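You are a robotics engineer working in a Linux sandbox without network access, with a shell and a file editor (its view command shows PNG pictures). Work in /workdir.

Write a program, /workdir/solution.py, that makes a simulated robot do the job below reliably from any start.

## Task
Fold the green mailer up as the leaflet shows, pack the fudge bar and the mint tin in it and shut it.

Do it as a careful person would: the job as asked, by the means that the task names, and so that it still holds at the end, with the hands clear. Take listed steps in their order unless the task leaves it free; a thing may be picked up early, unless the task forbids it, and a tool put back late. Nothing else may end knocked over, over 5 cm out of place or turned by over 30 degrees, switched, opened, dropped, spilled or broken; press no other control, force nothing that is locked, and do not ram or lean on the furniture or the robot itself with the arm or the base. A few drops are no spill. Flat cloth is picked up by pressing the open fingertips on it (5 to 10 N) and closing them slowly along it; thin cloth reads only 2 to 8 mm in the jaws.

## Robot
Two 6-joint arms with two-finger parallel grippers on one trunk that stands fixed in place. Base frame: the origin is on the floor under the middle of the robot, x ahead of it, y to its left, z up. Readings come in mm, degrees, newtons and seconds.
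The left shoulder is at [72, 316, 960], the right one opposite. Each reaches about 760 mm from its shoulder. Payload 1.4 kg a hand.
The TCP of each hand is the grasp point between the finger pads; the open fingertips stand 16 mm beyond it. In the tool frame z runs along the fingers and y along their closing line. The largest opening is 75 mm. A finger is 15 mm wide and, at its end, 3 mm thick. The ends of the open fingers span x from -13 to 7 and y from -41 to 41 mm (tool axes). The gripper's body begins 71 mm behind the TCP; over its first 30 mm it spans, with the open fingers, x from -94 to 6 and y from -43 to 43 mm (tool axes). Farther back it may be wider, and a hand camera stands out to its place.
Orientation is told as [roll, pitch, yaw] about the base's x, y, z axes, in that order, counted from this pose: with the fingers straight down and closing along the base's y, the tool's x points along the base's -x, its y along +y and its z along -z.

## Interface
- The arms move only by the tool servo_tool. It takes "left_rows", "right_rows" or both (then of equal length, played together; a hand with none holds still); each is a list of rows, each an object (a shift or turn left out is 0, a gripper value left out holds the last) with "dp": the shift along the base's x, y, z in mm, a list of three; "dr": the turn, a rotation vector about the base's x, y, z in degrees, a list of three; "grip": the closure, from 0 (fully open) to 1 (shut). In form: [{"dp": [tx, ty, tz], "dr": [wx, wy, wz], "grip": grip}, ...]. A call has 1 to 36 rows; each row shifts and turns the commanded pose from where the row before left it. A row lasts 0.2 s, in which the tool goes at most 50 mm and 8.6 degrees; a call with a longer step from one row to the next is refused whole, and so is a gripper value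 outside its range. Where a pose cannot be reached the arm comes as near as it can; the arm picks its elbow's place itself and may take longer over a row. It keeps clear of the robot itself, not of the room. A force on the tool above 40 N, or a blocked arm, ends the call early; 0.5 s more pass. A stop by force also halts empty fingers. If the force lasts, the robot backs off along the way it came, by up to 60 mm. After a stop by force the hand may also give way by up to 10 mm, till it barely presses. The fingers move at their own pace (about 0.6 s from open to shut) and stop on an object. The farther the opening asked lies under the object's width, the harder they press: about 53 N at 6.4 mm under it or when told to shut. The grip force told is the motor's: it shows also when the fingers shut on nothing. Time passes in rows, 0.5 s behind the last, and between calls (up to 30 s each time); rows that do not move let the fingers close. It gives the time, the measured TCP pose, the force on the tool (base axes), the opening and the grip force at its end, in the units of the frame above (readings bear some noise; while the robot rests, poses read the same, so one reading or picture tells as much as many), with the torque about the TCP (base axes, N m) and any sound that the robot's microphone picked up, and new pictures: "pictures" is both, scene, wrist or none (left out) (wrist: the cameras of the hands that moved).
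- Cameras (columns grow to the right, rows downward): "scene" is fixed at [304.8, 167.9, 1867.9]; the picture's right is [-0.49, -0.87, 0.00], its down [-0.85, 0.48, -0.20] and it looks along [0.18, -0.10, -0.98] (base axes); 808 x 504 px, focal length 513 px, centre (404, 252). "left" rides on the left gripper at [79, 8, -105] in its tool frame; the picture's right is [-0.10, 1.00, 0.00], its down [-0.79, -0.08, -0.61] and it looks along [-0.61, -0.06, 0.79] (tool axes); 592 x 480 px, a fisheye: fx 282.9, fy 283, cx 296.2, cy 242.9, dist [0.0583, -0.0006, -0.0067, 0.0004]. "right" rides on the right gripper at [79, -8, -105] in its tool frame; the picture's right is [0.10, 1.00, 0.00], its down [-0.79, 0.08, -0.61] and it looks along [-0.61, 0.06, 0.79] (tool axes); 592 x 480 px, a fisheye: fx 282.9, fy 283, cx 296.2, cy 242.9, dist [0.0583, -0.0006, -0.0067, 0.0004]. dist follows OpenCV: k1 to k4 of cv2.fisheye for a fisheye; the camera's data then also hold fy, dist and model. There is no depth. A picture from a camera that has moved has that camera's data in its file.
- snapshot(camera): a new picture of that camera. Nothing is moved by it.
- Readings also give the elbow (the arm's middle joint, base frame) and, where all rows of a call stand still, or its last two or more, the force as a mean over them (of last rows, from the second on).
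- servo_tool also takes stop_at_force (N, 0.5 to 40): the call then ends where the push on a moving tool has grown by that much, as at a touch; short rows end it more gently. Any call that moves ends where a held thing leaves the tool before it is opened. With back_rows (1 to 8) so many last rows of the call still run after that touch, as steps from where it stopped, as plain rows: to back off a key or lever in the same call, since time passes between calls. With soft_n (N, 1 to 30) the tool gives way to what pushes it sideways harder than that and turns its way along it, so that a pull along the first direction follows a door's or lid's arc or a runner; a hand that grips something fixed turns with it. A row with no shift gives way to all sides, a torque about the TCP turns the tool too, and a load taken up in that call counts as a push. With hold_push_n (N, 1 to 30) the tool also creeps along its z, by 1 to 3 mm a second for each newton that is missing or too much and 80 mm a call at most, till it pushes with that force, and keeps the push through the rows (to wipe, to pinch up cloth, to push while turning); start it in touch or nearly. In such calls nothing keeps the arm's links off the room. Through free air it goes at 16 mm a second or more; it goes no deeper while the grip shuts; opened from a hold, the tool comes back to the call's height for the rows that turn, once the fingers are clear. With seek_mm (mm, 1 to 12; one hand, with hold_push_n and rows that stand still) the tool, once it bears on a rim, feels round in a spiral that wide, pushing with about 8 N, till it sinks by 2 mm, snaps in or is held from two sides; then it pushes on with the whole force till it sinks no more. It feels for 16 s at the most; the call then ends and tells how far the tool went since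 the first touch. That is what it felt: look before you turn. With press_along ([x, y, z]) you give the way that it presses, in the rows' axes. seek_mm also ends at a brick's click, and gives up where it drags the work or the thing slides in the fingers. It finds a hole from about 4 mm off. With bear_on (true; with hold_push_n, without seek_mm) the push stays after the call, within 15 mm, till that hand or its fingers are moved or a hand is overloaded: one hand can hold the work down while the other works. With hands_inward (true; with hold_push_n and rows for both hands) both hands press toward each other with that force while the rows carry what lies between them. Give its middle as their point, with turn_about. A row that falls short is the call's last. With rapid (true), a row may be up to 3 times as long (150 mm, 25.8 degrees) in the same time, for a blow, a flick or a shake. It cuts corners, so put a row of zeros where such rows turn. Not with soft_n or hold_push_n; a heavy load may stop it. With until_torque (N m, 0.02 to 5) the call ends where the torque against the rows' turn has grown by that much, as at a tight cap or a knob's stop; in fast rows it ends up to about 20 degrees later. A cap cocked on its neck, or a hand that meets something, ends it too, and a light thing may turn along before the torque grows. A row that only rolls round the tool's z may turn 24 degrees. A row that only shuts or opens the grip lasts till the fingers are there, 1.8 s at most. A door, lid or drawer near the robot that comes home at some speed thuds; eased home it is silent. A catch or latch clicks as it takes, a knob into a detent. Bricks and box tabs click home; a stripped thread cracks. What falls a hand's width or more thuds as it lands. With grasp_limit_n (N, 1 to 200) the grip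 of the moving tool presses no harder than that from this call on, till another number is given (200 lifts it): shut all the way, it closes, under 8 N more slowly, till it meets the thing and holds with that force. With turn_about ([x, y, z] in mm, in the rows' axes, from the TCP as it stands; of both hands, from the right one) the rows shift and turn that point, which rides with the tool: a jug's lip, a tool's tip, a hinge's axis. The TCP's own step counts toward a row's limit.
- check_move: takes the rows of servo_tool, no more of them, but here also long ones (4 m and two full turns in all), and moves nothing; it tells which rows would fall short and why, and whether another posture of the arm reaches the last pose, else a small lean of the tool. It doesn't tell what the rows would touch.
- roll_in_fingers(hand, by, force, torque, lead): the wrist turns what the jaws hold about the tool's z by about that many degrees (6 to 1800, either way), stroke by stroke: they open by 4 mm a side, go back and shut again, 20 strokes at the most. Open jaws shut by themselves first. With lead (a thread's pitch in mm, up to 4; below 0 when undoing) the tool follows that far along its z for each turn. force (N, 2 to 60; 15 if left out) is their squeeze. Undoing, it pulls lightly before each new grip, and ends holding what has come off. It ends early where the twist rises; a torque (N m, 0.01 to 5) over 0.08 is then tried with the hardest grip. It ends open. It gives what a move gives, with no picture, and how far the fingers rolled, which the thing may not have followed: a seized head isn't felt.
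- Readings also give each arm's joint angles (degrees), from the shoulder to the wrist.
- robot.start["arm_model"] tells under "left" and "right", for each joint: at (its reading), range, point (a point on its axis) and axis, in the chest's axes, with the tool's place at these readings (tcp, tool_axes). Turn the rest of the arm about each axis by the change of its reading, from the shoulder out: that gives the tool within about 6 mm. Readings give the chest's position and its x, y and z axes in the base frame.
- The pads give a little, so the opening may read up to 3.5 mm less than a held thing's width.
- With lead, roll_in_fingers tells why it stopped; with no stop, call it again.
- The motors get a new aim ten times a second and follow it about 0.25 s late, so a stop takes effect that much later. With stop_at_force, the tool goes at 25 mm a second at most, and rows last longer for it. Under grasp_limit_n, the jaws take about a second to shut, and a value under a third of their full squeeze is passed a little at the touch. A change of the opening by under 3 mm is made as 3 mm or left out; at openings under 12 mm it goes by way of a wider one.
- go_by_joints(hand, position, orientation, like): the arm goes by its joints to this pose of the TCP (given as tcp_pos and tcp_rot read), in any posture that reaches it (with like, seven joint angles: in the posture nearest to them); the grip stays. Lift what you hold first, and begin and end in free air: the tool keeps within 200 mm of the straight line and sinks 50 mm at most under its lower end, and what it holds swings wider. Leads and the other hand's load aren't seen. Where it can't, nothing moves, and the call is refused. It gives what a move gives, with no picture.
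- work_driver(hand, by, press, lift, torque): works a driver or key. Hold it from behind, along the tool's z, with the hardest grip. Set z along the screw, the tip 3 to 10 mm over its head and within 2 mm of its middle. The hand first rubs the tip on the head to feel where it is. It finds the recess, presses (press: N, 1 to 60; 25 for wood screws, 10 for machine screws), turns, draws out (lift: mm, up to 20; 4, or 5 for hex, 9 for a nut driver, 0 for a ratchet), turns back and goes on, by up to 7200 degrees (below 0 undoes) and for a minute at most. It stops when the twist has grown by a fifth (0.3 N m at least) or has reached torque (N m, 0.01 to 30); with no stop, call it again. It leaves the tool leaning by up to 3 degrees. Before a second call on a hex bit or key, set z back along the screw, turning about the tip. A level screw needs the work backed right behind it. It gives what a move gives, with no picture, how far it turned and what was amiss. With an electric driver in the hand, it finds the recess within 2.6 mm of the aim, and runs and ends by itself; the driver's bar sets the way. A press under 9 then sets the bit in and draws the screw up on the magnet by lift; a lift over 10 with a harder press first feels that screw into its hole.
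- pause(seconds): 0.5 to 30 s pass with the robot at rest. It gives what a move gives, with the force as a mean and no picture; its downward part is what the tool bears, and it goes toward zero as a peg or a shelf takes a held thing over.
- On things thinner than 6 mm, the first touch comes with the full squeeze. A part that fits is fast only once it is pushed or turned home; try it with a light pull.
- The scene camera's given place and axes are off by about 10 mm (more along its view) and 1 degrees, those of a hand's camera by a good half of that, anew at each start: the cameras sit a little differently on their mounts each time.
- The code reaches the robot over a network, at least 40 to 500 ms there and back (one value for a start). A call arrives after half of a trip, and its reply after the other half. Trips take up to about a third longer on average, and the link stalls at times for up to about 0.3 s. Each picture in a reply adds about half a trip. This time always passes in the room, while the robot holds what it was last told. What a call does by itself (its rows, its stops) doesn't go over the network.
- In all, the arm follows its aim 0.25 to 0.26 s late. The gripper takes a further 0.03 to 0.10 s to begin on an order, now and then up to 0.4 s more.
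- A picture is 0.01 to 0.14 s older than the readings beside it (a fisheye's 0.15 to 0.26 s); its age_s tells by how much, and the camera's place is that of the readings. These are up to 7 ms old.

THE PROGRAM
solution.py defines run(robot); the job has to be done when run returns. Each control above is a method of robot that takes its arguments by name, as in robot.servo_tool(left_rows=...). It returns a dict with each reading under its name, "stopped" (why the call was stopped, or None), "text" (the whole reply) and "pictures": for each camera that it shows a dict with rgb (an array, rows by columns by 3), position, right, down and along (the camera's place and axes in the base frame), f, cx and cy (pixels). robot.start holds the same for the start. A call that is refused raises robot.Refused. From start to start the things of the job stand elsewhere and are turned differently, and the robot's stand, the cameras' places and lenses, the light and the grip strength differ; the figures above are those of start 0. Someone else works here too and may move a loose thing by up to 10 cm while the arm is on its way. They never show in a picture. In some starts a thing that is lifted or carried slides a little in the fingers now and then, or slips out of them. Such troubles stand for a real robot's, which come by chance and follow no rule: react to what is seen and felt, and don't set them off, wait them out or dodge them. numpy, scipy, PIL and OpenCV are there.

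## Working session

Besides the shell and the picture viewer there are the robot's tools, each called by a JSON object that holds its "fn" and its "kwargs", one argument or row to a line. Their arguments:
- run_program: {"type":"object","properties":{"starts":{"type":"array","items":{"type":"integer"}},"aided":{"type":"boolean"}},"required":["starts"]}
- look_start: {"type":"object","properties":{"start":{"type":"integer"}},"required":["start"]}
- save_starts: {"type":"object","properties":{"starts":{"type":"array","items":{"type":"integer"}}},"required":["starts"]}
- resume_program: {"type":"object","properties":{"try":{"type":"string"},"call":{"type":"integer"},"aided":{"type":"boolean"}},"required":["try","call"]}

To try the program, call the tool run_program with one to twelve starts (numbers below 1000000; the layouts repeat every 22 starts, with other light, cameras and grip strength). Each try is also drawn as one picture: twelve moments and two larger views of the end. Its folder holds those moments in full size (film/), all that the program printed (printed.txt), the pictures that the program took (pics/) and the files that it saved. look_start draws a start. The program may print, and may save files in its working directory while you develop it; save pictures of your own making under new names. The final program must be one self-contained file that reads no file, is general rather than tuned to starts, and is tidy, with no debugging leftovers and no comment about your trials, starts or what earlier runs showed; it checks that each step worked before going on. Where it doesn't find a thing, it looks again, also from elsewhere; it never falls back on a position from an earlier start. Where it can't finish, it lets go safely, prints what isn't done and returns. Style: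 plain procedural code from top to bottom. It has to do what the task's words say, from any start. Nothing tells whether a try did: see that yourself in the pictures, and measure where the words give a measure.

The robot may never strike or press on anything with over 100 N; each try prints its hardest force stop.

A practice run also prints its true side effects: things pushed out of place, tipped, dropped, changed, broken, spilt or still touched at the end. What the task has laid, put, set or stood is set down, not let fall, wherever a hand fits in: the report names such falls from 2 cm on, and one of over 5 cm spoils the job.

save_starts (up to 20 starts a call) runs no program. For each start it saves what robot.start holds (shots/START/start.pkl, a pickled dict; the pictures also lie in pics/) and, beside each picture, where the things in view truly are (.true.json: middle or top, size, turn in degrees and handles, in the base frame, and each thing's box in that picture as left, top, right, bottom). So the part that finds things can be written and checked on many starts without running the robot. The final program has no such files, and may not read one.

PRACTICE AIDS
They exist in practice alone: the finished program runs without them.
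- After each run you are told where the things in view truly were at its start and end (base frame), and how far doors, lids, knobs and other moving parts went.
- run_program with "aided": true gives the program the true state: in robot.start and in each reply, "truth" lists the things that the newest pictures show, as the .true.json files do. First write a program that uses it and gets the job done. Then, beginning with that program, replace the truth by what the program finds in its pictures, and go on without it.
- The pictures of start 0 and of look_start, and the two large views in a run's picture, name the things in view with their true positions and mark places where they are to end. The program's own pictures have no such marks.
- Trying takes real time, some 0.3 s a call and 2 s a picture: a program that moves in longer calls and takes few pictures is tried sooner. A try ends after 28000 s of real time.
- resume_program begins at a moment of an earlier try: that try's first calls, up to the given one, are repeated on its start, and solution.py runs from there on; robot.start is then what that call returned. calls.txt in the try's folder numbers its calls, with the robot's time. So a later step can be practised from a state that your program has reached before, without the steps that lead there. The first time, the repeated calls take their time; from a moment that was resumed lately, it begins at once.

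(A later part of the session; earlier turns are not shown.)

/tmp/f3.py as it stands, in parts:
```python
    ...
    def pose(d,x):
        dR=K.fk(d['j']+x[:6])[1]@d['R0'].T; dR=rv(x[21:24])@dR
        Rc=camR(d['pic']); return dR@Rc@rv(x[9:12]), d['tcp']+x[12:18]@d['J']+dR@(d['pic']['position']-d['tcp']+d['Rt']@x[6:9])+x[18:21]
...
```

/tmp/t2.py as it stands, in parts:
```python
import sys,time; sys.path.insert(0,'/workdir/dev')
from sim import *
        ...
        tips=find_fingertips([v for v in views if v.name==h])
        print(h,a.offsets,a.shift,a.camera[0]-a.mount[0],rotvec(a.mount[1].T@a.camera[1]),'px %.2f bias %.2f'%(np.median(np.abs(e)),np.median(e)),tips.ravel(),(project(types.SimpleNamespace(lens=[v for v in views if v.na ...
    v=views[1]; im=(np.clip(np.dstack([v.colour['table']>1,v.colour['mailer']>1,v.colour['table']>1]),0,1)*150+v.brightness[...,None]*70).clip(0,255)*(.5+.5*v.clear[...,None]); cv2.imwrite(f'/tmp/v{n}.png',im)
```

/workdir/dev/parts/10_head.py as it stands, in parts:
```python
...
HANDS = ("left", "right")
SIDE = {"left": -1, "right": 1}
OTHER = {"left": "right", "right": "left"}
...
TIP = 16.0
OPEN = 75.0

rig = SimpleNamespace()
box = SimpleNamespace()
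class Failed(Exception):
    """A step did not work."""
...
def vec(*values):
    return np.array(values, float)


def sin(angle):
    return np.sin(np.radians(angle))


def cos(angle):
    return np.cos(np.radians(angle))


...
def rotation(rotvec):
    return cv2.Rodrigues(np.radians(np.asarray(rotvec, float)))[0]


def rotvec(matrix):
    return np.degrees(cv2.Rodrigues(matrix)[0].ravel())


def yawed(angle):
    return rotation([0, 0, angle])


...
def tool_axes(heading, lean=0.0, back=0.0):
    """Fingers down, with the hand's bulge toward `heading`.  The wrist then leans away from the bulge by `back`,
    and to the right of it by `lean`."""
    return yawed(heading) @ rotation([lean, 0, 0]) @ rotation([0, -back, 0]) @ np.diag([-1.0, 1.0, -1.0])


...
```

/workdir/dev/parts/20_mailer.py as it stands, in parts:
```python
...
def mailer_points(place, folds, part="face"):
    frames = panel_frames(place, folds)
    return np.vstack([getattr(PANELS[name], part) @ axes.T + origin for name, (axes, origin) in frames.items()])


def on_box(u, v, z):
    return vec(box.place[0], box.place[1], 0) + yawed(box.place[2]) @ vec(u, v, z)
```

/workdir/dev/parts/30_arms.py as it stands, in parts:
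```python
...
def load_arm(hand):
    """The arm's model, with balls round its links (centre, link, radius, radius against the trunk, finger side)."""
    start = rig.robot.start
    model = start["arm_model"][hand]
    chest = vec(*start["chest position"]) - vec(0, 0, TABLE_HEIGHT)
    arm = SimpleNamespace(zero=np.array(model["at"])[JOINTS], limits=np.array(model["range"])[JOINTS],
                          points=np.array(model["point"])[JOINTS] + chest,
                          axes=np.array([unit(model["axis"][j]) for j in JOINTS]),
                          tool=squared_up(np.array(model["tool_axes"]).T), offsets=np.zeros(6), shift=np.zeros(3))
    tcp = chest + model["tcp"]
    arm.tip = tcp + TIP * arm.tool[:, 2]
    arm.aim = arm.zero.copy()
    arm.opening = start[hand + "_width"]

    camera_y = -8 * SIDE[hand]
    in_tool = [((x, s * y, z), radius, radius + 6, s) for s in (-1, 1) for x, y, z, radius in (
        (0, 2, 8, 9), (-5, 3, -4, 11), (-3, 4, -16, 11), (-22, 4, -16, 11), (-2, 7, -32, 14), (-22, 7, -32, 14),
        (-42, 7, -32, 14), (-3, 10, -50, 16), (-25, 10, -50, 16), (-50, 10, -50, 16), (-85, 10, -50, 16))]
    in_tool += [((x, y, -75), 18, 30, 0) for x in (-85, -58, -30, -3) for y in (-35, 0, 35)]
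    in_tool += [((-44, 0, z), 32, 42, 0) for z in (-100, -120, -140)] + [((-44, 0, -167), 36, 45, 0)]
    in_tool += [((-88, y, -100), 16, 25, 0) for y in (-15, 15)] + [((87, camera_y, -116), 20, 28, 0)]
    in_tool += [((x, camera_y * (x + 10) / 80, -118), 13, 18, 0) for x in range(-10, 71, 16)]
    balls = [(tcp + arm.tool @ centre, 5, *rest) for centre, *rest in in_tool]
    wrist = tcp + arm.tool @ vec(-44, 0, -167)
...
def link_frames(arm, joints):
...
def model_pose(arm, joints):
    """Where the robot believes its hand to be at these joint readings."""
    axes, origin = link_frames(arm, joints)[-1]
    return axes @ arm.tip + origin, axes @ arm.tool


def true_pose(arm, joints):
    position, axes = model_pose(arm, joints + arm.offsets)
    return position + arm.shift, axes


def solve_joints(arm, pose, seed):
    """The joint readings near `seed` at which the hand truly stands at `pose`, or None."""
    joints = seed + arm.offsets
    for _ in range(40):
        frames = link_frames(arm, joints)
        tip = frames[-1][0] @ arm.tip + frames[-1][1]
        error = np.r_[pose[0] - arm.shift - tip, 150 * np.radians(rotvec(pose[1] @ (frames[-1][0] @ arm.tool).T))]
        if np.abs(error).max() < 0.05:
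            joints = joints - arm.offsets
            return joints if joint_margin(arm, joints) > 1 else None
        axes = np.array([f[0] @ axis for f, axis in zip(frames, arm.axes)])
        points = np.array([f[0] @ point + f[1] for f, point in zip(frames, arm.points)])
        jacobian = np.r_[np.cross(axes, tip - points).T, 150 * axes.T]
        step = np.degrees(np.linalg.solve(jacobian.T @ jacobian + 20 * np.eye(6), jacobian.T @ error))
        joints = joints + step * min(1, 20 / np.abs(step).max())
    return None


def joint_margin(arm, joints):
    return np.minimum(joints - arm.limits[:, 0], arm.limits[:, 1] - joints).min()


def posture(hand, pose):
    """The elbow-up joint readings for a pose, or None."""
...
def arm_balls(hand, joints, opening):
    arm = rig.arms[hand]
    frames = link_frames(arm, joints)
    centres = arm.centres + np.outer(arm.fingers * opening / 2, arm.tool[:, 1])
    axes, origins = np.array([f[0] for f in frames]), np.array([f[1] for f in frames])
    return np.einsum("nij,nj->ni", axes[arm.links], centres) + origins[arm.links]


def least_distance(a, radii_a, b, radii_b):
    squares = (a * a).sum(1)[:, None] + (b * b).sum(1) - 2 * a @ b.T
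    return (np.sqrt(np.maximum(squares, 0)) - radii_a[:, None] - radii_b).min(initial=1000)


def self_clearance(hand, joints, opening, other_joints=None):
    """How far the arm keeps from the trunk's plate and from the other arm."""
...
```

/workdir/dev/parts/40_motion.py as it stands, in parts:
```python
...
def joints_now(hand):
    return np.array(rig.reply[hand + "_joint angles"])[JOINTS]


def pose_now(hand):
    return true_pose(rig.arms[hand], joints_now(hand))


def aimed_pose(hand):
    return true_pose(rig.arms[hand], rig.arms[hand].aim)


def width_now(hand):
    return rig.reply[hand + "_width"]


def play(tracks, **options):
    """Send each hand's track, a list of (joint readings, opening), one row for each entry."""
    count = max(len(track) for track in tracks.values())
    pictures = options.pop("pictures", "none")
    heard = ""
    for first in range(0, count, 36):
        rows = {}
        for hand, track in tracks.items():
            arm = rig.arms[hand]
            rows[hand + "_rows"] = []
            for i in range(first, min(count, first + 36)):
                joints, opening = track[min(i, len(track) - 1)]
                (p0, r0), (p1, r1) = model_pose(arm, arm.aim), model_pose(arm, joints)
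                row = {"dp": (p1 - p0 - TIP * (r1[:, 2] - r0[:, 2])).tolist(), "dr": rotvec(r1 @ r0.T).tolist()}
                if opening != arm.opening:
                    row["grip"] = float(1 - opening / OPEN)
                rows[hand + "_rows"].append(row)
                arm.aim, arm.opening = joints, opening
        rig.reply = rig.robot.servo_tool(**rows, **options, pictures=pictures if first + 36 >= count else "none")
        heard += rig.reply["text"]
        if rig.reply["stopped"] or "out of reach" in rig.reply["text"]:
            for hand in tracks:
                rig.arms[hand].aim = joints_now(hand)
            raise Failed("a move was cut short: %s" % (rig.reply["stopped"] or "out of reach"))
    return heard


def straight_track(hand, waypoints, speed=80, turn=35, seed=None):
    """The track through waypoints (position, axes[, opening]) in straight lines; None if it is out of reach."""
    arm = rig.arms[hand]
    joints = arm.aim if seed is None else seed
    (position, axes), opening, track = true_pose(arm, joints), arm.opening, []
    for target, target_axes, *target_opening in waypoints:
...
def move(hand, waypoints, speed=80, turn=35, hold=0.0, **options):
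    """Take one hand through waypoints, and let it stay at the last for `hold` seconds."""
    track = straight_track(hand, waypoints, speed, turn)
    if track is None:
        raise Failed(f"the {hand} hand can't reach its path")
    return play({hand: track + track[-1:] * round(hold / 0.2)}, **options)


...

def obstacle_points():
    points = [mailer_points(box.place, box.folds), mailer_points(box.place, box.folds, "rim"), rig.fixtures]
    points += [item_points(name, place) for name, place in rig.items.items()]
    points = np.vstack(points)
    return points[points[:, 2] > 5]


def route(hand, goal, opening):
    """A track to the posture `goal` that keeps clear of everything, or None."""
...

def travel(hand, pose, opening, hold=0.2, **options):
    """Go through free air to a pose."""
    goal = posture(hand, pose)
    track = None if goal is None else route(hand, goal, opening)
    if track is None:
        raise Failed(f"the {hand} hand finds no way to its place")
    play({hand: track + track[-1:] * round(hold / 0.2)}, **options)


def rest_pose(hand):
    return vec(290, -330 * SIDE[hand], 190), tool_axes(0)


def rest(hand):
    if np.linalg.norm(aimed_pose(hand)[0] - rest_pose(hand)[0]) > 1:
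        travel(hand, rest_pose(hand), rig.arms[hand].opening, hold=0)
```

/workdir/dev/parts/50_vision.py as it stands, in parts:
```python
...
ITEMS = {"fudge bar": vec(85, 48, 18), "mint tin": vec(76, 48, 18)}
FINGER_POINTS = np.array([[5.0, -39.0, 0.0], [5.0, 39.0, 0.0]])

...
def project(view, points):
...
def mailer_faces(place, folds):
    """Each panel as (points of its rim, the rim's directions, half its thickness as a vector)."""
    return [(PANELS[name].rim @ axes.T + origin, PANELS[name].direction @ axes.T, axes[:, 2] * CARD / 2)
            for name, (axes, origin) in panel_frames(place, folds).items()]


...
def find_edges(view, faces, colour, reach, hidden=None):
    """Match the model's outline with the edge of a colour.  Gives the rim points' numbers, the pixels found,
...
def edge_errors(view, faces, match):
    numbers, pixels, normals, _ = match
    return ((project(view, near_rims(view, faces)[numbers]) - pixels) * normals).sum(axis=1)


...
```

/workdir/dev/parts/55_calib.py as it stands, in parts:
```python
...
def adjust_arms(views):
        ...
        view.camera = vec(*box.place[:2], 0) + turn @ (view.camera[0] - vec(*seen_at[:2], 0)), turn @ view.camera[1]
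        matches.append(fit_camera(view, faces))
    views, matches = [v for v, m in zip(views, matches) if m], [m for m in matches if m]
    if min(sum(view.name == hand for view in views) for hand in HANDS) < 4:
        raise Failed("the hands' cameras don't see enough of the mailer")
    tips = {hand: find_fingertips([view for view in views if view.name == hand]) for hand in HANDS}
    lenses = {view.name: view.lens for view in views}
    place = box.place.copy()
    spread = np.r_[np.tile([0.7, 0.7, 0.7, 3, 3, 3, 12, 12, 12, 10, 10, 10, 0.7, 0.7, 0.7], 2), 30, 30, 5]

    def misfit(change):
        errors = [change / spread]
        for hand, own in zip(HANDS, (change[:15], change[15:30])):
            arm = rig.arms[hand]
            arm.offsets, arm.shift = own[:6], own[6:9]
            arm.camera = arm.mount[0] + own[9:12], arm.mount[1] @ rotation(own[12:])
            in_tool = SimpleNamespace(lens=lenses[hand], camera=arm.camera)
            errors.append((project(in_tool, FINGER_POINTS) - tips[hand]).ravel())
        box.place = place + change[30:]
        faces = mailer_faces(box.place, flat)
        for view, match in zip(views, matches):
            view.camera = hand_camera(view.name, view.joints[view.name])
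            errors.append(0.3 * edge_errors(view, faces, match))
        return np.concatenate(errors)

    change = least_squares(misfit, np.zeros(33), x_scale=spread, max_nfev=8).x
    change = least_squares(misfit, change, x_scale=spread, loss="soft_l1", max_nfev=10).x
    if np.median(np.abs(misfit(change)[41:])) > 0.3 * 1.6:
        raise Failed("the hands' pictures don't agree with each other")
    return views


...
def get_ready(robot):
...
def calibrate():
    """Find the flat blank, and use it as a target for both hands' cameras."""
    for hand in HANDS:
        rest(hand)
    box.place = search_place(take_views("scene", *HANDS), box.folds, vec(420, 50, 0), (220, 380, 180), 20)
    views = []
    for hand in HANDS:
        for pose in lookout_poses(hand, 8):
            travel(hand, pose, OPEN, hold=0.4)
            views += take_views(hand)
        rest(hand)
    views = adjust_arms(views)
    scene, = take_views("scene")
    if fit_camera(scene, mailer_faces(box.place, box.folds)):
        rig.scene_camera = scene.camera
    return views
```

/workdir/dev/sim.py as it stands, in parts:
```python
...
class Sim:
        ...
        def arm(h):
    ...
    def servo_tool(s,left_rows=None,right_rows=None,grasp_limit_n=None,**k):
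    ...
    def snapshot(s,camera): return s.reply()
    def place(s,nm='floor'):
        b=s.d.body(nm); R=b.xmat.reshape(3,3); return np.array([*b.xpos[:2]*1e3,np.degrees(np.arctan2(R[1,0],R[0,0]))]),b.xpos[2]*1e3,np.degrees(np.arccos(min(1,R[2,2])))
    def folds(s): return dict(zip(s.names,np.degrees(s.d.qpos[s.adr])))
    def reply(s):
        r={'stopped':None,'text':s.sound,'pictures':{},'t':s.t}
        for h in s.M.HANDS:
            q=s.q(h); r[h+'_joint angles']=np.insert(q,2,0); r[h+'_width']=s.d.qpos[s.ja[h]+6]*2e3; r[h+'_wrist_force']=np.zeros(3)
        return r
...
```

```bash
cd /workdir; python3 - <<'E'
p='dev/parts/30_arms.py'; s=open(p).read()
s=s.replace('''offsets=np.zeros(6), shift=np.zeros(3))''','''
                          offsets=np.zeros(6), shift=np.zeros(3), tip_shift=np.zeros(3))''').replace('.T), \n','.T),\n')
s=s.replace('return position + arm.shift, axes','return position + arm.shift + axes @ arm.tip_shift, axes')
s=s.replace('''    joints = seed + arm.offsets
    for _ in range(40):''','''    joints, target = seed + arm.offsets, pose[0] - arm.shift - pose[1] @ arm.tip_shift
    for _ in range(40):''').replace('np.r_[pose[0] - arm.shift - tip,','np.r_[target - tip,')
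open(p,'w').write(s)
p='dev/parts/55_calib.py'; s=open(p).read()
s=s.replace("np.tile([0.7, 0.7, 0.7, 3, 3, 3, 12, 12, 12, 10, 10, 10, 0.7, 0.7, 0.7], 2)","np.tile(np.repeat([0.7, 3, 12, 10, 0.7, 1.5], 3), 2)")
s=s.replace("(change[:15], change[15:30])","(change[:18], change[18:36])")
s=s.replace("arm.offsets, arm.shift = own[:6], own[6:9]","arm.offsets, arm.shift, arm.tip_shift = own[:6], own[6:9], own[15:]")
s=s.replace("rotation(own[12:])","rotation(own[12:15])").replace("change[30:]","change[36:]").replace("np.zeros(33)","np.zeros(39)").replace("[41:]","[47:]")
s=s.replace("errors.append((project(in_tool, FINGER_POINTS) - tips[hand]).ravel())","errors.append(2 * (project(in_tool, FINGER_POINTS) - tips[hand]).ravel())")
open(p,'w').write(s)
E
sed -i "s/print(h,a.offsets,a.shift,/print(h,a.offsets,a.shift,a.tip_shift,/" /tmp/t2.py; python3 /tmp/t2.py 2>&1 | grep -v WARN
cat > dev/driver.py <<'E'
"""dev harness: builds the program from parts, logs every call with the truth, saves state for resume"""
import sys,os,glob,types,pickle,time,traceback; import numpy as np, cv2
np.set_printoptions(precision=1,suppress=True,linewidth=200)
def source(): return ''.join(open(f).read() for f in sorted(glob.glob('/workdir/dev/parts/*.py')))
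def build():
    M=types.ModuleType('main'); src=source(); exec(compile(src,'main','exec'),M.__dict__); M._src=src; return M
def short(n): return {'floor':'floor','front':'F','back':'B','lid':'L','tuck':'T'}.get(n) or ''.join(w[0] for w in n.split())
NAME={'front wall':'front','back wall':'back','lid':'lid','tuck':'tuck','tuck flap':'tuck','lid tuck':'tuck'}
for h in('left','right'): NAME.update({f'{h} front ear':f'{h} front ear',f'{h} back ear':f'{h} back ear',f'{h} lid wing':f'{h} wing',f'{h} outer wall':f'{h} outer',f'{h} wall top':f'{h} top',f'{h} inner wall':f'{h} inner'})
fm=lambda v,f='%.0f':','.join(f%x for x in v)
D=types.SimpleNamespace(n=0,folds={},place=None,gauge=None,items={},fresh=set(),tilt=0,z=0,shown={})
def P(*a): print(*a,file=open('log.txt','a'))
def note(r):
    D.fresh=set()
    for t in r.get('truth') or []:
        n=t['name']
        if n=='green mailer': D.place=np.array([*t['centre'][:2],t['yaw']],float); D.tilt=t['tilt']; D.z=t['centre'][2]-741; D.fresh.add('floor')
        elif 'now' in t and n.startswith('green mailer'):
            k=NAME.get(n[13:],n[13:]); D.folds[k]=t['now']; D.fresh.add(k)
        elif n in('fudge bar','mint tin'): D.items[n]=np.array([*t['centre'][:2],t['yaw'],t['centre'][2]-749,t['tilt']],float)
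class Wrap:
    def __init__(s,robot): s.r=robot; s.start=robot.start; s.Refused=robot.Refused
    def __getattr__(s,k):
        f=getattr(s.r,k)
        def call(**kw):
            r=f(**kw); D.n+=1; note(r); D.last=r; return r
        return call
def to_cal(p):
    a,b=D.gauge; d=b[2]-a[2]; c,s=np.cos(np.radians(d)),np.sin(np.radians(d)); return np.r_[b[:2]+np.array([[c,-s],[s,c]])@(p[:2]-a[:2]),p[2]+d]
def attach(M,robot,resume=None):
    note(robot.start); W=Wrap(robot); open('program.py','w').write(M._src)
    if resume:
        rig,box,d=pickle.load(open(resume,'rb')); M.rig.__dict__.update(rig); M.box.__dict__.update(box); D.__dict__.update(d); note(robot.start); M.rig.robot=W; M.rig.reply=robot.start
    play=M.play
    def logged(tracks,**k):
        fr=sys._getframe(1)
        while fr.f_code.co_name in('move','travel','set_opening','rest'): fr=fr.f_back
        try: r=play(tracks,**k)
        finally:
            Y=M.yawed(M.box.place[2]); R=M.rig.reply
            ch=[f'{short(n)}={a:.0f}' for n,a in D.folds.items() if abs(a-D.shown.get(n,0))>1.5]; D.shown.update({n:a for n,a in D.folds.items() if abs(a-D.shown.get(n,0))>1.5})
            pl=fm(D.place)+('/z%.0f,t%.0f'%(D.z,D.tilt) if D.tilt or D.z else '') if D.place is not None else ''
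            if pl!=D.shown.get('pl'): ch.insert(0,'box'+pl); D.shown['pl']=pl
            for n,p in D.items.items():
                if fm(p)!=D.shown.get(n): ch.append(n[:4]+fm(p)); D.shown[n]=fm(p)
            P('%d %s:%d'%(D.n,fr.f_code.co_name,fr.f_lineno),*['%s @%s e%s F%s w%.0f'%(h[0],fm((M.pose_now(h)[0]-M.on_box(0,0,0))@Y),fm((M.pose_now(h)[0]-M.aimed_pose(h)[0])@Y),fm(np.array(R[h+'_wrist_force'])@Y),M.width_now(h)) for h in tracks],*ch,(R['stopped'] or '')[:80],*[l[:90] for l in R['text'].split('\n') if 'sound' in l or 'reach' in l or 'heard' in l])
        return r
    M.play=logged; return W
def save(M,tag):
    rig={k:v for k,v in M.rig.__dict__.items() if k not in('robot','reply')}; d={k:v for k,v in D.__dict__.items() if k!='last'}
    pickle.dump((rig,dict(M.box.__dict__),d),open(f'{tag}.pkl','wb')); P(f'== {tag} call {D.n} t={M.rig.reply["t"]:.0f}')
def use_truth(M):
    def locate(*a,**k):
        M.box.place=to_cal(D.place); M.box.folds.update({n:a for n,a in D.folds.items() if n in M.PANELS})
        M.rig.items={n:to_cal(p) for n,p in D.items.items()}
    M.locate=locate; locate()
def snap(M,tag,*cams):
    for c in cams:
        r=M.rig.robot.snapshot(camera=c); cv2.imwrite(f'{tag}_{c}.png',r['pictures'][c]['rgb'][...,::-1])
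E
cat > solution.py <<'E'
import sys; sys.path.insert(0,'/workdir/dev')
from driver import *
def run(robot):
    M=build(); W=attach(M,robot); M.get_ready(W); globals().update({k:v for k,v in M.__dict__.items() if k[0]!='_' and k!='run'})
    t0=time.process_time(); views=calibrate(); D.gauge=(D.place.copy(),box.place.copy()); P('gauge',D.gauge,len(views),time.process_time()-t0)
    for h,a in rig.arms.items():
        faces=mailer_faces(box.place,box.folds); e=np.concatenate([edge_errors(v,faces,find_edges(v,faces,'mailer',4)) for v in views if v.name==h])
        P(h,a.offsets,a.shift,a.tip_shift,a.camera[0]-a.mount[0],rotvec(a.mount[1].T@a.camera[1]),'px %.2f'%np.median(np.abs(e)))
    use_truth(M); save(M,'cal'); pickle.dump(views,open('views.pkl','wb'))
    for h in HANDS:
        s=-SIDE[h]
        for (dx,dy,hd,lean,back) in ((0,20,0,0,0),(0,20,0,40,0),(0,20,0,0,30),(30,20,60,0,0),(0,20,-60,20,0),(0,20,0,-20,-25)):
            p=on_box(0,0,0)+vec(dx,s*dy,0); R=tool_axes(hd*s,-s*lean,back)
            try:
                travel(h,(p+vec(0,0,30),R),0); move(h,[(p+vec(0,0,-7),R)],30,hold=.2); low=min((R@vec(x,y,0))[2] for x in(-5,6) for y in(-3,3))
                P('   touch',h,hd,lean,back,'z err %.1f'%(pose_now(h)[0][2]+low-3),(joints_now(h)-rig.arms[h].aim).round(2)); move(h,[(p+vec(0,0,30),R)])
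            except Failed as e: P('fail',e)
        rest(h)
E
```

```text
[380.  50. -80.] [([370.0, 43.0, 741.0], -87.0)] 2.090019464492798
15 [363.   48.  -86.5] 5.251495599746704
left [-0.1 -0.4 -0.1  2.9  0.9 -4.5] [ 1.7 -0.5 -2.7] [ 0.7  0.2 -1.2] [-1.9 -5.6  2.8] [ 0.3 -0.8  0.4] px 0.64 bias -0.07 [232.6 221.5 389.3 207.5] [ 0.1 -0.1 -0.1  0.1]
right [-0.  -0.1  0.8  0.7 -1.   1.9] [0.7 0.9 0.9] [ 0.2  1.2 -2.6] [-10.6   0.6   5.9] [ 0.8 -0.  -0.6] px 0.49 bias -0.03 [215.7 196.2 380.  212.5] [ 0.1  0.1 -0.2 -0.1]
[440. 130. -90.] [([454.0, 126.0, 741.0], -92.0)] 1.509077548980713
15 [456.5 124.1 -91.6] 4.6784327030181885
left [-0.4  0.2 -0.4 -0.5 -1.2  0.2] [-1.5  1.1  1.3] [ 0.9 -0.  -1.8] [-4.8 -2.1 -2.4] [ 0.  -0.5  0. ] px 0.61 bias -0.08 [225.5 209.9 379.1 197. ] [ 0.1 -0.1 -0.1  0.1]
right [-0.3  0.2 -0.3 -0.3 -0.1 -2.5] [-0.8 -0.2 -3.7] [ 1.7  0.4 -6.2] [ 9.4  1.7 -8. ] [-0.4 -0.1  0.2] px 0.56 bias -0.04 [221.2 212.1 362.5 223.1] [ 0.2 -0.1 -0.3  0.1]
[340. -10. -90.] [([354.0, -18.0, 741.0], -86.0)] 1.4915721416473389
16 [337.5 -18.4 -86.3] 5.004505395889282
left [ 0.2 -0.1  0.7  2.3  0.6  2. ] [-2.3  3.3  1. ] [ 1.2 -0.1 -0.8] [-1.2 -2.3  1.3] [-0.1 -0.7  0.6] px 0.82 bias -0.00 [226.8 219.4 381.7 204.5] [ 0.1 -0.2 -0.1  0.2]
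right [ 0.1 -0.3  1.   3.5  0.9 -2.3] [ 2.8 -1.9  1.3] [1.2 0.8 0.6] [-10.4   2.9  10.5] [-0.  -0.7 -0.1] px 0.81 bias 0.03 [212.4 198.8 381.3 212.9] [ 0.  -0.1 -0.1  0.1]
```

{"fn": "run_program", "kwargs": {
  "starts": [10,12],
  "aided": true
}}

```text
start 10: the program ran to its end; ended at 146 s after 72 calls; force stops 0; side effects: none; picture: runs/019_start10/film.png
truly, at the start (base frame, mm): green mailer middle [370.0, 43.0, 741.0], turned -87.0 degrees; fudge bar middle [411.0, 405.0, 749.0], turned 73.0 degrees; green mailer inside top [374.0, 44.0, 743.0], turned -87.0 degrees; mint tin middle [389.0, -255.0, 749.0], turned -39.0 degrees; green mailer right front ear middle [290.0, -76.0, 741.0], turned to -0.0 degrees (shut 90.0, open 0.0); green mailer front wall middle [283.0, 39.0, 741.0], turned to 0.0 degrees (shut 90.0, open 0.0); green mailer right outer wall middle [377.0, -81.0, 741.0], turned to -0.0 degrees (shut 90.0, open 0.0); green mailer right wall top middle [379.0, -116.0, 741.0], turned to 0.0 degrees (shut 90.0, open 0.0); green mailer right inner wall middle [381.0, -150.0, 741.0], turned to 0.0 degrees (shut 90.0, open 0.0); green mailer right back ear middle [463.0, -67.0, 741.0], turned to 0.0 degrees (shut 90.0, open 0.0); green mailer left front ear middle [278.0, 154.0, 741.0], turned to -0.0 degrees (shut 90.0, open 0.0); green mailer left inner wall middle [360.0, 237.0, 741.0], turned to 0.0 degrees (shut 90.0, open 0.0); green mailer back wall middle [459.0, 48.0, 741.0], turned to -0.0 degrees (shut 90.0, open 0.0); green mailer left outer wall middle [364.0, 168.0, 741.0], turned to -0.0 degrees (shut 90.0, open 0.0); green mailer left wall top middle [362.0, 203.0, 741.0], turned to 0.0 degrees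 (shut 90.0, open 0.0); green mailer right lid wing middle [551.0, -53.0, 741.0], turned to 0.0 degrees (shut 90.0, open 0.0)
truly, at the end (base frame, mm): green mailer middle [374.0, 44.0, 741.0], turned -87.0 degrees; fudge bar middle [411.0, 405.0, 749.0], turned 73.0 degrees; green mailer inside top [378.0, 44.0, 743.0], turned -87.0 degrees; mint tin middle [389.0, -255.0, 749.0], turned -39.0 degrees; green mailer left inner wall middle [363.0, 237.0, 742.0], turned to -0.0 degrees (shut 90.0, open 0.0); green mailer left wall top middle [365.0, 203.0, 742.0], turned to -0.0 degrees (shut 90.0, open 0.0); green mailer left outer wall middle [367.0, 168.0, 742.0], turned to 0.0 degrees (shut 90.0, open 0.0); green mailer left front ear middle [281.0, 154.0, 742.0], turned to 0.0 degrees (shut 90.0, open 0.0); green mailer right inner wall middle [384.0, -150.0, 742.0], turned to -0.0 degrees (shut 90.0, open 0.0); green mailer left back ear middle [454.0, 163.0, 742.0], turned to 0.0 degrees (shut 90.0, open 0.0); green mailer right wall top middle [382.0, -116.0, 742.0], turned to -0.0 degrees (shut 90.0, open 0.0); chocolate mousse middle [300.0, -600.0, 769.0], turned -90.0 degrees; green mailer right front ear middle [293.0, -76.0, 742.0], turned to 0.0 degrees (shut 90.0, open 0.0); green mailer right outer wall middle [380.0, -81.0, 742.0], turned to 0.0 degrees (shut 90.0, open 0.0); green mailer front wall middle [286.0, 39.0, 742.0], turned to 0.0 degrees (shut 90.0, open 0.0); green mailer left lid wing middle [543.0, 158.0, 742.0], turned to 0.0 degrees (shut 90.0, open 0.0)
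truly, parts that move: green mailer right front ear turns from 90 (shut) to 0 (open) degrees: -0 at the start, -0 to -0 on the way, 0 at the end; green mailer front wall turns from 90 (shut) to 0 (open) degrees: 0 at the start, 0 to 0 on the way, 0 at the end; green mailer right outer wall turns from 90 (shut) to 0 (open) degrees: -0 at the start, -0 to -0 on the way, 0 at the end; green mailer right wall top turns from 90 (shut) to 0 (open) degrees: 0 at the start, 0 to 0 on the way, -0 at the end; green mailer right inner wall turns from 90 (shut) to 0 (open) degrees: 0 at the start, 0 to 0 on the way, -0 at the end; green mailer right back ear turns from 90 (shut) to 0 (open) degrees: 0 at the start, 0 to 0 on the way, 0 at the end; green mailer left front ear turns from 90 (shut) to 0 (open) degrees: -0 at the start, -0 to -0 on the way, 0 at the end; green mailer left inner wall turns from 90 (shut) to 0 (open) degrees: 0 at the start, 0 to 0 on the way, -0 at the end

start 12: the program ran to its end; ended at 150 s after 63 calls; force stops 0; side effects: none; picture: runs/019_start12/film.png
truly, at the start (base frame, mm): green mailer middle [454.0, 126.0, 741.0], turned -92.0 degrees; fudge bar middle [542.0, 503.0, 749.0], turned -158.0 degrees; green mailer inside top [458.0, 126.0, 743.0], turned -92.0 degrees; mint tin middle [392.0, -195.0, 749.0], turned -7.0 degrees; green mailer right front ear middle [365.0, 14.0, 741.0], turned to -0.0 degrees (shut 90.0, open 0.0); green mailer left front ear middle [371.0, 243.0, 741.0], turned to -0.0 degrees (shut 90.0, open 0.0); green mailer right wall top middle [450.0, -34.0, 741.0], turned to 0.0 degrees (shut 90.0, open 0.0); green mailer front wall middle [367.0, 129.0, 741.0], turned to 0.0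 degrees (shut 90.0, open 0.0); green mailer right outer wall middle [451.0, 1.0, 741.0], turned to -0.0 degrees (shut 90.0, open 0.0); green mailer right inner wall middle [449.0, -68.0, 741.0], turned to 0.0 degrees (shut 90.0, open 0.0); green mailer left outer wall middle [458.0, 251.0, 741.0], turned to -0.0 degrees (shut 90.0, open 0.0); green mailer left wall top middle [459.0, 286.0, 741.0], turned to 0.0 degrees (shut 90.0, open 0.0); green mailer left inner wall middle [460.0, 320.0, 741.0], turned to 0.0 degrees (shut 90.0, open 0.0); green mailer right back ear middle [538.0, 9.0, 741.0], turned to 0.0 degrees (shut 90.0, open 0.0); green mailer left back ear middle [544.0, 239.0, 741.0], turned to 0.0 degrees (shut 90.0, open 0.0); green mailer back wall middle [543.0, 124.0, 741.0], turned to -0.0 degrees (shut 90.0, open 0.0)
truly, at the end (base frame, mm): green mailer middle [460.0, 127.0, 742.0], turned -92.0 degrees; fudge bar middle [542.0, 503.0, 749.0], turned -158.0 degrees; green mailer inside top [464.0, 127.0, 743.0], turned -92.0 degrees; mint tin middle [392.0, -195.0, 749.0], turned -7.0 degrees; green mailer left front ear middle [377.0, 244.0, 742.0], turned to 0.0 degrees (shut 90.0, open 0.0); green mailer left inner wall middle [466.0, 321.0, 742.0], turned to -0.0 degrees (shut 90.0, open 0.0); green mailer left wall top middle [465.0, 287.0, 742.0], turned to -0.0 degrees (shut 90.0, open 0.0); green mailer left outer wall middle [464.0, 252.0, 742.0], turned to 0.0 degrees (shut 90.0, open 0.0); chocolate mousse middle [350.0, -550.0, 769.0], turned -90.0 degrees; green mailer front wall middle [372.0, 129.0, 742.0], turned to 0.0 degrees (shut 90.0, open 0.0); green mailer left back ear middle [550.0, 239.0, 742.0], turned to 0.0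 degrees (shut 90.0, open 0.0); pistachio mousse middle [350.0, -625.0, 769.0], turned -90.0 degrees; green mailer right inner wall middle [454.0, -67.0, 742.0], turned to -0.0 degrees (shut 90.0, open 0.0); green mailer right front ear middle [370.0, 14.0, 742.0], turned to 0.0 degrees (shut 90.0, open 0.0); green mailer back wall middle [548.0, 124.0, 742.0], turned to -0.0 degrees (shut 90.0, open 0.0); green mailer right wall top middle [455.0, -33.0, 742.0], turned to -0.0 degrees (shut 90.0, open 0.0)
truly, parts that move: green mailer right front ear turns from 90 (shut) to 0 (open) degrees: -0 at the start, -0 to -0 on the way, 0 at the end; green mailer left front ear turns from 90 (shut) to 0 (open) degrees: -0 at the start, -0 to -0 on the way, 0 at the end; green mailer right wall top turns from 90 (shut) to 0 (open) degrees: 0 at the start, 0 to 0 on the way, -0 at the end; green mailer front wall turns from 90 (shut) to 0 (open) degrees: 0 at the start, 0 to 0 on the way, 0 at the end; green mailer right outer wall turns from 90 (shut) to 0 (open) degrees: -0 at the start, -0 to -0 on the way, 0 at the end; green mailer right inner wall turns from 90 (shut) to 0 (open) degrees: 0 at the start, 0 to 0 on the way, -0 at the end; green mailer left outer wall turns from 90 (shut) to 0 (open) degrees: -0 at the start, -0 to -0 on the way, 0 at the end; green mailer left wall top turns from 90 (shut) to 0 (open) degrees: 0 at the start, 0 to 0 on the way, -0 at the end
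```

```bash
cd /workdir; for s in 10 12; do grep -E "gauge|^left|^right|touch|fail|==" runs/019_start$s/log.txt; done; grep -B2 -m3 touch runs/019_start10/log.txt; head -3 runs/019_start10/calls.txt
```

```text
gauge (array([370.,  43., -87.]), array([363.1,  46.6, -86.4])) 15 10.355184477000002
left [-0.  -0.  -0.1  2.6  0.5 -4.7] [ 2.5  0.1 -2.4] [ 1.5 -0.3 -2.6] [-1.2 -7.3  3.1] [ 0.1 -0.2  0.3] px 0.69
right [ 0.1  0.2  0.1  0.8 -1.   2.1] [-0.1 -2.5 -0.5] [ 1.7  0.6 -3.3] [-11.1   0.3   5.7] [ 1.   0.1 -0.7] px 0.50
== cal call 40 t=67
   touch left 0 0 0 z err 1.3 [ 0.  -1.6 -0.1  1.4 -0.1 -0. ]
   touch left 0 40 0 z err 0.7 [-0.1 -1.6 -0.1  1.1 -1.6  0.2]
   touch left 0 0 30 z err 0.3 [-0.  -2.4 -0.1  1.8 -0.  -0.2]
   touch left 60 0 0 z err 1.6 [ 0.1 -1.7 -0.1  1.4  0.1 -0.4]
   touch left -60 20 0 z err 1.0 [-0.  -1.8  0.1  1.1  0.3  0.2]
fail the left hand finds no way to its place
   touch right 0 0 0 z err 1.9 [-0.  -1.2 -0.7  1.5 -0.2 -0.1]
   touch right 0 40 0 z err 1.4 [-0.  -1.6 -0.1  0.6 -1.2  0.4]
   touch right 0 0 30 z err 1.4 [-0.1 -2.  -0.3  1.8 -0.2 -0.2]
   touch right 60 0 0 z err 2.3 [ 0.  -1.4 -0.4  1.5  0.3 -0.4]
   touch right -60 20 0 z err 2.0 [-0.1 -1.5 -0.2  1.1  0.3  0.3]
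fail the right hand finds no way to its place
gauge (array([454., 126., -92.]), array([456.2, 125.4, -91.8])) 15 11.028732993
left [-0.6 -0.2  0.1 -0.6 -1.6 -0.5] [ 0.5  1.2 -1.1] [ 1.  -0.3 -3.6] [-5.  -3.  -2.3] [ 0.1 -0.2 -0.1] px 0.58
right [-0.4  0.4  0.7 -1.6 -0.6 -2.5] [-2.8 -0.5  6.2] [ 1.   0.7 -1.6] [ 9.3  2.3 -7.6] [-0.4 -0.3  0.1] px 0.50
== cal call 40 t=80
   touch left 0 0 0 z err 2.8 [-0.  -1.6 -0.2  1.2 -0.2  0.2]
   touch left 0 40 0 z err 1.4 [ 0.1 -1.7  0.1  1.3 -0.6  0.1]
   touch left 0 0 30 z err 1.6 [-0.1 -2.  -0.4  1.1 -0.3 -0.1]
   touch left 60 0 0 z err 2.1 [ 0.1 -1.2 -0.7  1.7  0.1  0. ]
   touch left -60 20 0 z err 2.4 [ 0.1 -1.1 -1.1  1.7 -0.2  0.2]
fail the left hand finds no way to its place
fail the right hand finds no way to its place
   touch right 0 40 0 z err 1.2 [-0.1 -1.2 -0.5  1.  -0.3 -0.1]
   touch right 0 0 30 z err 1.5 [-0.1 -1.6  0.1  0.8 -0.1 -0.3]
fail the right hand finds no way to its place
fail the right hand finds no way to its place
fail the right hand finds no way to its place
41 run:15 l @-20,1,31 e-0,-1,1 F-0,-0,-0 w0 
42 run:15 l @-19,1,4 e1,0,11 F-2,-1,7 w0 box371,43,-87 
   touch left 0 0 0 z err 1.3 [ 0.  -1.6 -0.1  1.4 -0.1 -0. ]
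--
44 run:15 l @-20,-1,27 e-0,-2,-3 F0,0,2 w0 
45 run:15 l @-16,2,6 e4,0,13 F-2,-1,6 w0 box372,41,-87 
   touch left 0 40 0 z err 0.7 [-0.1 -1.6 -0.1  1.1 -1.6  0.2]
--
47 run:15 l @-20,0,28 e-0,-1,-2 F1,2,0 w0 
48 run:15 l @-18,3,6 e2,2,13 F-1,-3,8 w0 box372,40,-87 
   touch left 0 0 30 z err 0.3 [-0.  -2.4 -0.1  1.8 -0.  -0.2]
1 2.1 s servo_tool
2 4.6 s servo_tool
3 4.8 s snapshot
```

```bash
cd /workdir; python3 - <<'E'
p='dev/parts/50_vision.py'; s=open(p).read()
s=s.replace('[[5.0, -39.0, 0.0], [5.0, 39.0, 0.0]]','[[6.0, -39.0, -1.6], [6.0, 39.0, -1.6]]')
open(p,'w').write(s)
p='dev/parts/10_head.py'; s=open(p).read()
s=s.replace('OPEN = 75.0\n','OPEN = 75.0\nSTIFFNESS = np.array([80.0, 80.0, 80.0, 40.0, 15.0, 15.0])\n')
open(p,'w').write(s)
p='dev/parts/30_arms.py'; s=open(p).read()
a=s.index('def solve_joints'); b=s.index('def joint_margin')
s=s[:a]+'''def tip_jacobian(arm, joints):
    frames = link_frames(arm, joints)
    tip = frames[-1][0] @ arm.tip + frames[-1][1]
    axes = np.array([f[0] @ axis for f, axis in zip(frames, arm.axes)])
    points = np.array([f[0] @ point + f[1] for f, point in zip(frames, arm.points)])
    return tip, frames[-1][0] @ arm.tool, np.r_[np.cross(axes, tip - points).T, 150 * axes.T]


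def solve_joints(arm, pose, seed):
    """The joint readings near `seed` at which the hand truly stands at `pose`, or None."""
    joints, target = seed + arm.offsets, pose[0] - arm.shift - pose[1] @ arm.tip_shift
    for _ in range(25):
        tip, axes, jacobian = tip_jacobian(arm, joints)
        error = np.r_[target - tip, 150 * np.radians(rotvec(pose[1] @ axes.T))]
        if np.abs(error).max() < 0.05:
            joints = joints - arm.offsets
            return joints if joint_margin(arm, joints) > 1 else None
        step = np.degrees(np.linalg.solve(jacobian.T @ jacobian + 20 * np.eye(6), jacobian.T @ error))
        joints = joints + step * min(1, 20 / np.abs(step).max())
    return None


def leaning_in(arm, joints, force):
    """The command at which the soft joints push with `force` on something that stops them at `joints`."""
    return joints + np.degrees(tip_jacobian(arm, joints)[2][:3].T @ force / 1000 / STIFFNESS)


'''+s[b:]
s=s.replace("    arm.opening = start[hand + \"_width\"]\n","    arm.opening = start[hand + \"_width\"]\n    arm.force = np.zeros(3)\n    arm.posture = arm.zero.copy()\n")
open(p,'w').write(s)

p='dev/parts/40_motion.py'; s=open(p).read()
a=s.index('def aimed_pose'); b=s.index('def obstacle_points')
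s=s[:a]+'''def aimed_pose(hand):
    return true_pose(rig.arms[hand], rig.arms[hand].posture)


def width_now(hand):
    return rig.reply[hand + "_width"]


def stop(position, axes, opening=None, force=(0, 0, 0)):
    """A waypoint: the hand's pose, its opening, and the force that it puts on what it touches there."""
    return position, axes, opening, np.array(force, float)


def play(tracks, **options):
    """Send each hand's track, a list of (posture, opening, force), one row for each entry."""
    count = max(len(track) for track in tracks.values())
    heard = ""
    for first in range(0, count, 36):
        rows = {}
        for hand, track in tracks.items():
            arm = rig.arms[hand]
            rows[hand + "_rows"] = []
            for i in range(first, min(count, first + 36)):
                arm.posture, opening, arm.force = track[min(i, len(track) - 1)]
                aim = leaning_in(arm, arm.posture, arm.force)
                (p0, r0), (p1, r1) = model_pose(arm, arm.aim), model_pose(arm, aim)
                row = {"dp": (p1 - p0 - TIP * (r1[:, 2] - r0[:, 2])).tolist(), "dr": rotvec(r1 @ r0.T).tolist()}
                if opening != arm.opening:
                    row["grip"] = float(1 - opening / OPEN)
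                rows[hand + "_rows"].append(row)
                arm.aim, arm.opening = aim, opening
        rig.reply = rig.robot.servo_tool(**rows, **options)
        heard += rig.reply["text"]
        if rig.reply["stopped"] or "out of reach" in rig.reply["text"]:
            for hand in tracks:
                arm = rig.arms[hand]
                arm.aim = arm.posture = joints_now(hand)
                arm.force = np.zeros(3)
            raise Failed("a move was cut short: %s" % (rig.reply["stopped"] or "out of reach"))
    return heard


def straight_track(hand, stops, speed=80, turn=32, start=None):
    """The track through the stops in straight lines; None if it is out of reach."""
    arm = rig.arms[hand]
    joints, opening, force = start or (arm.posture, arm.opening, arm.force)
    (position, axes), track = true_pose(arm, joints), []
    for target, target_axes, target_opening, target_force in stops:
        target_opening = opening if target_opening is None else target_opening
        shift, swing = target - position, rotvec(target_axes @ axes.T)
        steps = int(np.ceil(max(np.linalg.norm(shift) / (0.2 * speed), np.linalg.norm(swing) / (0.2 * turn),
                                np.linalg.norm(target_force - force) / (0.05 * speed), 0.5)))
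        for share in np.arange(1, steps + 1) / steps:
            joints = solve_joints(arm, (position + share * shift, rotation(share * swing) @ axes), joints)
            if joints is None:
                return None
            track.append((joints, round(opening + share * (target_opening - opening), 1),
                          force + share * (target_force - force)))
        position, axes, opening, force = target, target_axes, target_opening, target_force
    return track


def move(hand, stops, speed=80, turn=32, hold=0.0, **options):
    """Take one hand through the stops, and let it stay at the last for `hold` seconds."""
    track = straight_track(hand, stops, speed, turn)
    if track is None:
        raise Failed(f"the {hand} hand can't reach its path")
    return play({hand: track + track[-1:] * round(hold / 0.2)}, **options)


def set_opening(hand, opening, hold=0.6, **options):
    arm = rig.arms[hand]
    return play({hand: [(arm.posture, opening, arm.force)] * max(1, round(hold / 0.2))}, **options)


def joint_track(hand, postures, opening):
    """The track that goes by the joints from each of the postures to the next."""
    arm, track = rig.arms[hand], []
    for a, b in zip(postures, postures[1:]):
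        poses = [model_pose(arm, joints) for joints in np.linspace(a, b, 9)]
        rows = max(max(np.linalg.norm(p1 - p0) / 42, np.linalg.norm(rotvec(r1 @ r0.T)) / 8)
                   for (p0, r0), (p1, r1) in zip(poses, poses[1:]))
        track += [(joints, opening, np.zeros(3)) for joints in np.linspace(a, b, int(8 * rows) + 2)[1:]]
    return track


'''+s[b:]
s=s.replace('''def travel(hand, pose, opening, hold=0.2, **options):
    """Go through free air to a pose."""
    goal = posture(hand, pose)
    track = None if goal is None else route(hand, goal, opening)''','''def travel(hand, place, hold=0.2, **options):
    """Go through free air to a stop."""
    goal = posture(hand, place)
    track = None if goal is None else route(hand, goal, rig.arms[hand].opening if place[2] is None else place[2])''')
s=s.replace("return vec(290, -330 * SIDE[hand], 190), tool_axes(0)","return stop(vec(290, -330 * SIDE[hand], 190), tool_axes(0))").replace("rest_pose(hand), rig.arms[hand].opening, hold=0)","rest_pose(hand), hold=0)")
open(p,'w').write(s)
p='dev/parts/55_calib.py'; s=open(p).read()
s=s.replace("travel(hand, pose, OPEN, hold=0.4)","travel(hand, stop(*pose, OPEN), hold=0.4)")
open(p,'w').write(s)
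E
cat > dev/parts/60_tools.py <<'E'
# ---------------------------------------------------------------- holding the mailer down, and lifting a flap

def planned(hand, stops):
    """A few postures along the stops, and how much room they leave to the joints' limits and the robot itself."""
    first = posture(hand, stops[0])
    track = None if first is None else straight_track(hand, stops, 250, 100, (first, stops[0][2], stops[0][3]))
    if track is None:
        return None, -np.inf
    away = posture(OTHER[hand], rest_pose(OTHER[hand]))
    return track, min(min(2 * joint_margin(rig.arms[hand], joints), self_clearance(hand, joints, opening, away))
                      for joints, opening, _ in track)


def hold_stops(point, axes, force):
    point = point - vec(0, 0, min(axes[2] @ (x, y, 0) for x in (-5, 6) for y in (-3, 3)))
    return [stop(point + vec(0, 0, 25), axes, 0), stop(point, axes, 0), stop(point, axes, 0, (0, 0, -force))]


def plan_hold(hand, points, other_track, obstacles, force=11):
    """The best way to press a shut hand on one of the points, clear of the other hand's track and of the obstacles."""
    arm, other = rig.arms[hand], rig.arms[OTHER[hand]]
    others = np.vstack([arm_balls(OTHER[hand], joints, opening) for joints, opening, _ in other_track])
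    other_radii = np.tile(other.radii, len(other_track))
    best = (None, -np.inf)
    for point in points:
        for heading in range(-90, 91, 30):
            for lean in (0, 20, 40):
                for back in (-15, 5, 25):
                    stops = hold_stops(point, tool_axes(heading, SIDE[hand] * lean, back), force)
                    joints = posture(hand, stops[1])
                    if joints is not None:
                        balls = arm_balls(hand, joints, 0)
                        room = min(2 * joint_margin(arm, joints), self_clearance(hand, joints, 0, other_track[0][0]),
                                   least_distance(balls, arm.radii, others, other_radii),
                                   8 + least_distance(arm_balls(hand, joints + arm.offsets, 0) + arm.shift, arm.radii, obstacles, 0))
                        score = min(room, 30) - 0.1 * lean - 0.05 * abs(back) - 0.02 * abs(heading)
                        if score > best[1]:
                            best = stops, score
    return best


def hold_down(hand, stops):
    travel(hand, stops[0])
    move(hand, stops[1:], 50)


def let_up(hand, height=30):
    position, axes = aimed_pose(hand)
    move(hand, [stop(position, axes), stop(position + vec(0, 0, height), axes)], 100)


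def flap_frame(crease, outward, flip, back=0.0):
    """Gives stops for the outer fingertip in the upright plane that runs from a point of a crease toward `outward`."""
    out = yawed(outward)[:, 0]

    def at(distance, height, tilt, opening, push=0.0, lift=0.0):
        axes = tool_axes(outward + 90 * flip, flip * tilt, back)
        point = vec(*crease[:2], height) + distance * out
        return stop(point + axes[:, 1] * flip * opening / 2, axes, opening, vec(0, 0, lift) - push * out)

    return at


def lift_stops(at, length, tilt=12, opening=36, push=7):
    """Set a fingertip against a flat flap's edge, and carry the edge up by friction."""
    setting = [at(length + 12, 25, tilt, opening), at(length + 12, 0, tilt, opening, 0, -2), at(length, 0, tilt, opening, push, -2)]
    lifting = [at(length * cos(a), length * sin(a), tilt, opening, push * cos(a), 1 - push * sin(a)) for a in (25, 50)]
    return setting, lifting
E
cat > /tmp/f1.py <<'E'
import sys,time; sys.path.insert(0,'/workdir/dev')
from sim import *
M=build()
for n in range(20):
    st=pickle.load(open(f'/workdir/shots/{n}/start.pkl','rb')); T={t['name']:t for t in json.load(open(f'/workdir/shots/{n}/pics/000_scene.true.json'))['things']}
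    M.get_ready(types.SimpleNamespace(start=st)); t=T['green mailer']; M.box.place=M.vec(*t['centre'][:2],t['yaw']); globals().update({k:v for k,v in M.__dict__.items() if k[0]!='_'})
    t0=time.time(); res=[]
    for h in HANDS:
      for flip in(1,-1):
        for u in(-35,35):
          for back in (0,):
            at=flap_frame(on_box(u,-FLOOR_V,0),box.place[2]-90,flip,back); a,b=lift_stops(at,WALL)
            tr,m=planned(h,a+b+[at(3,35,0,20)])
            if m>3:
                obs=np.vstack([mailer_points(box.place,dict(box.folds,front=a)) for a in(45,90)]); obs=obs[obs[:,2]>8]
                hs,sc=plan_hold(OTHER[h],[on_box(u,35,3)],tr,obs); res.append((round(min(m,sc)),h[0],flip,u,round(m),round(sc) if hs else None) if hs else (-99,h[0],flip,u,round(m),None))
    print(n,box.place,sorted(res,key=lambda r:-r[0])[:3],'%.1f'%(time.time()-t0))
E
python3 /tmp/f1.py
```

```text
0 [ 486.  256. -158.] [(25, 'l', -1, 35, 83, 25), (-99, 'l', -1, -35, 57, None)] 0.6
1 [ 363.  119. -176.] [(27, 'l', -1, -35, 88, 27), (27, 'l', -1, 35, 54, 27)] 0.3
2 [416. 110. -80.] [(8, 'r', -1, 35, 39, 8), (-32, 'l', 1, 35, 76, -32), (-33, 'l', 1, -35, 64, -33)] 0.6
3 [312.  98. -96.] [] 0.0
4 [424. 114.  94.] [] 0.0
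5 [343. -16. -84.] [] 0.0
6 [ 447.  123. -145.] [(27, 'l', -1, 35, 84, 27), (26, 'l', -1, -35, 77, 26)] 0.4
7 [488. -33. -56.] [(26, 'r', 1, -35, 63, 26), (26, 'r', 1, 35, 65, 26), (12, 'r', -1, 35, 53, 12)] 0.9
8 [ 483. -111.   -1.] [(27, 'r', 1, -35, 70, 27), (26, 'r', 1, 35, 32, 26)] 0.5
9 [ 367.   81. -103.] [(20, 'l', -1, -35, 20, 25), (6, 'r', -1, 35, 15, 6)] 0.4
10 [370.  43. -87.] [(15, 'r', -1, -35, 15, 24), (14, 'r', -1, 35, 19, 14), (6, 'l', 1, 35, 23, 6)] 0.6
11 [420. -54. -97.] [(-18, 'r', -1, -35, 67, -18), (-30, 'r', -1, 35, 68, -30)] 0.4
12 [454. 126. -92.] [(21, 'l', -1, -35, 21, 21)] 0.2
13 [401.  46. -73.] [(24, 'r', -1, -35, 24, 25), (14, 'r', -1, 35, 45, 14), (-24, 'l', 1, -35, 50, -24)] 0.7
14 [ 328. -155.  -65.] [] 0.1
15 [419.  20. -61.] [(26, 'r', 1, 35, 47, 26), (25, 'r', -1, -35, 33, 25), (23, 'r', 1, -35, 23, 27)] 1.1
16 [505. -84.   6.] [(26, 'r', 1, -35, 54, 26)] 0.2
17 [447. 124. -66.] [(13, 'r', 1, 35, 13, 26), (-43, 'l', 1, -35, 87, -43), (-55, 'l', 1, 35, 67, -55)] 0.7
18 [416.  43. -22.] [(27, 'r', 1, -35, 70, 27), (27, 'r', 1, 35, 53, 27), (12, 'r', -1, -35, 12, 27)] 0.6
19 [354. -18. -86.] [(8, 'l', 1, 35, 8, 20), (3, 'l', 1, -35, 3, 9)] 0.3
```

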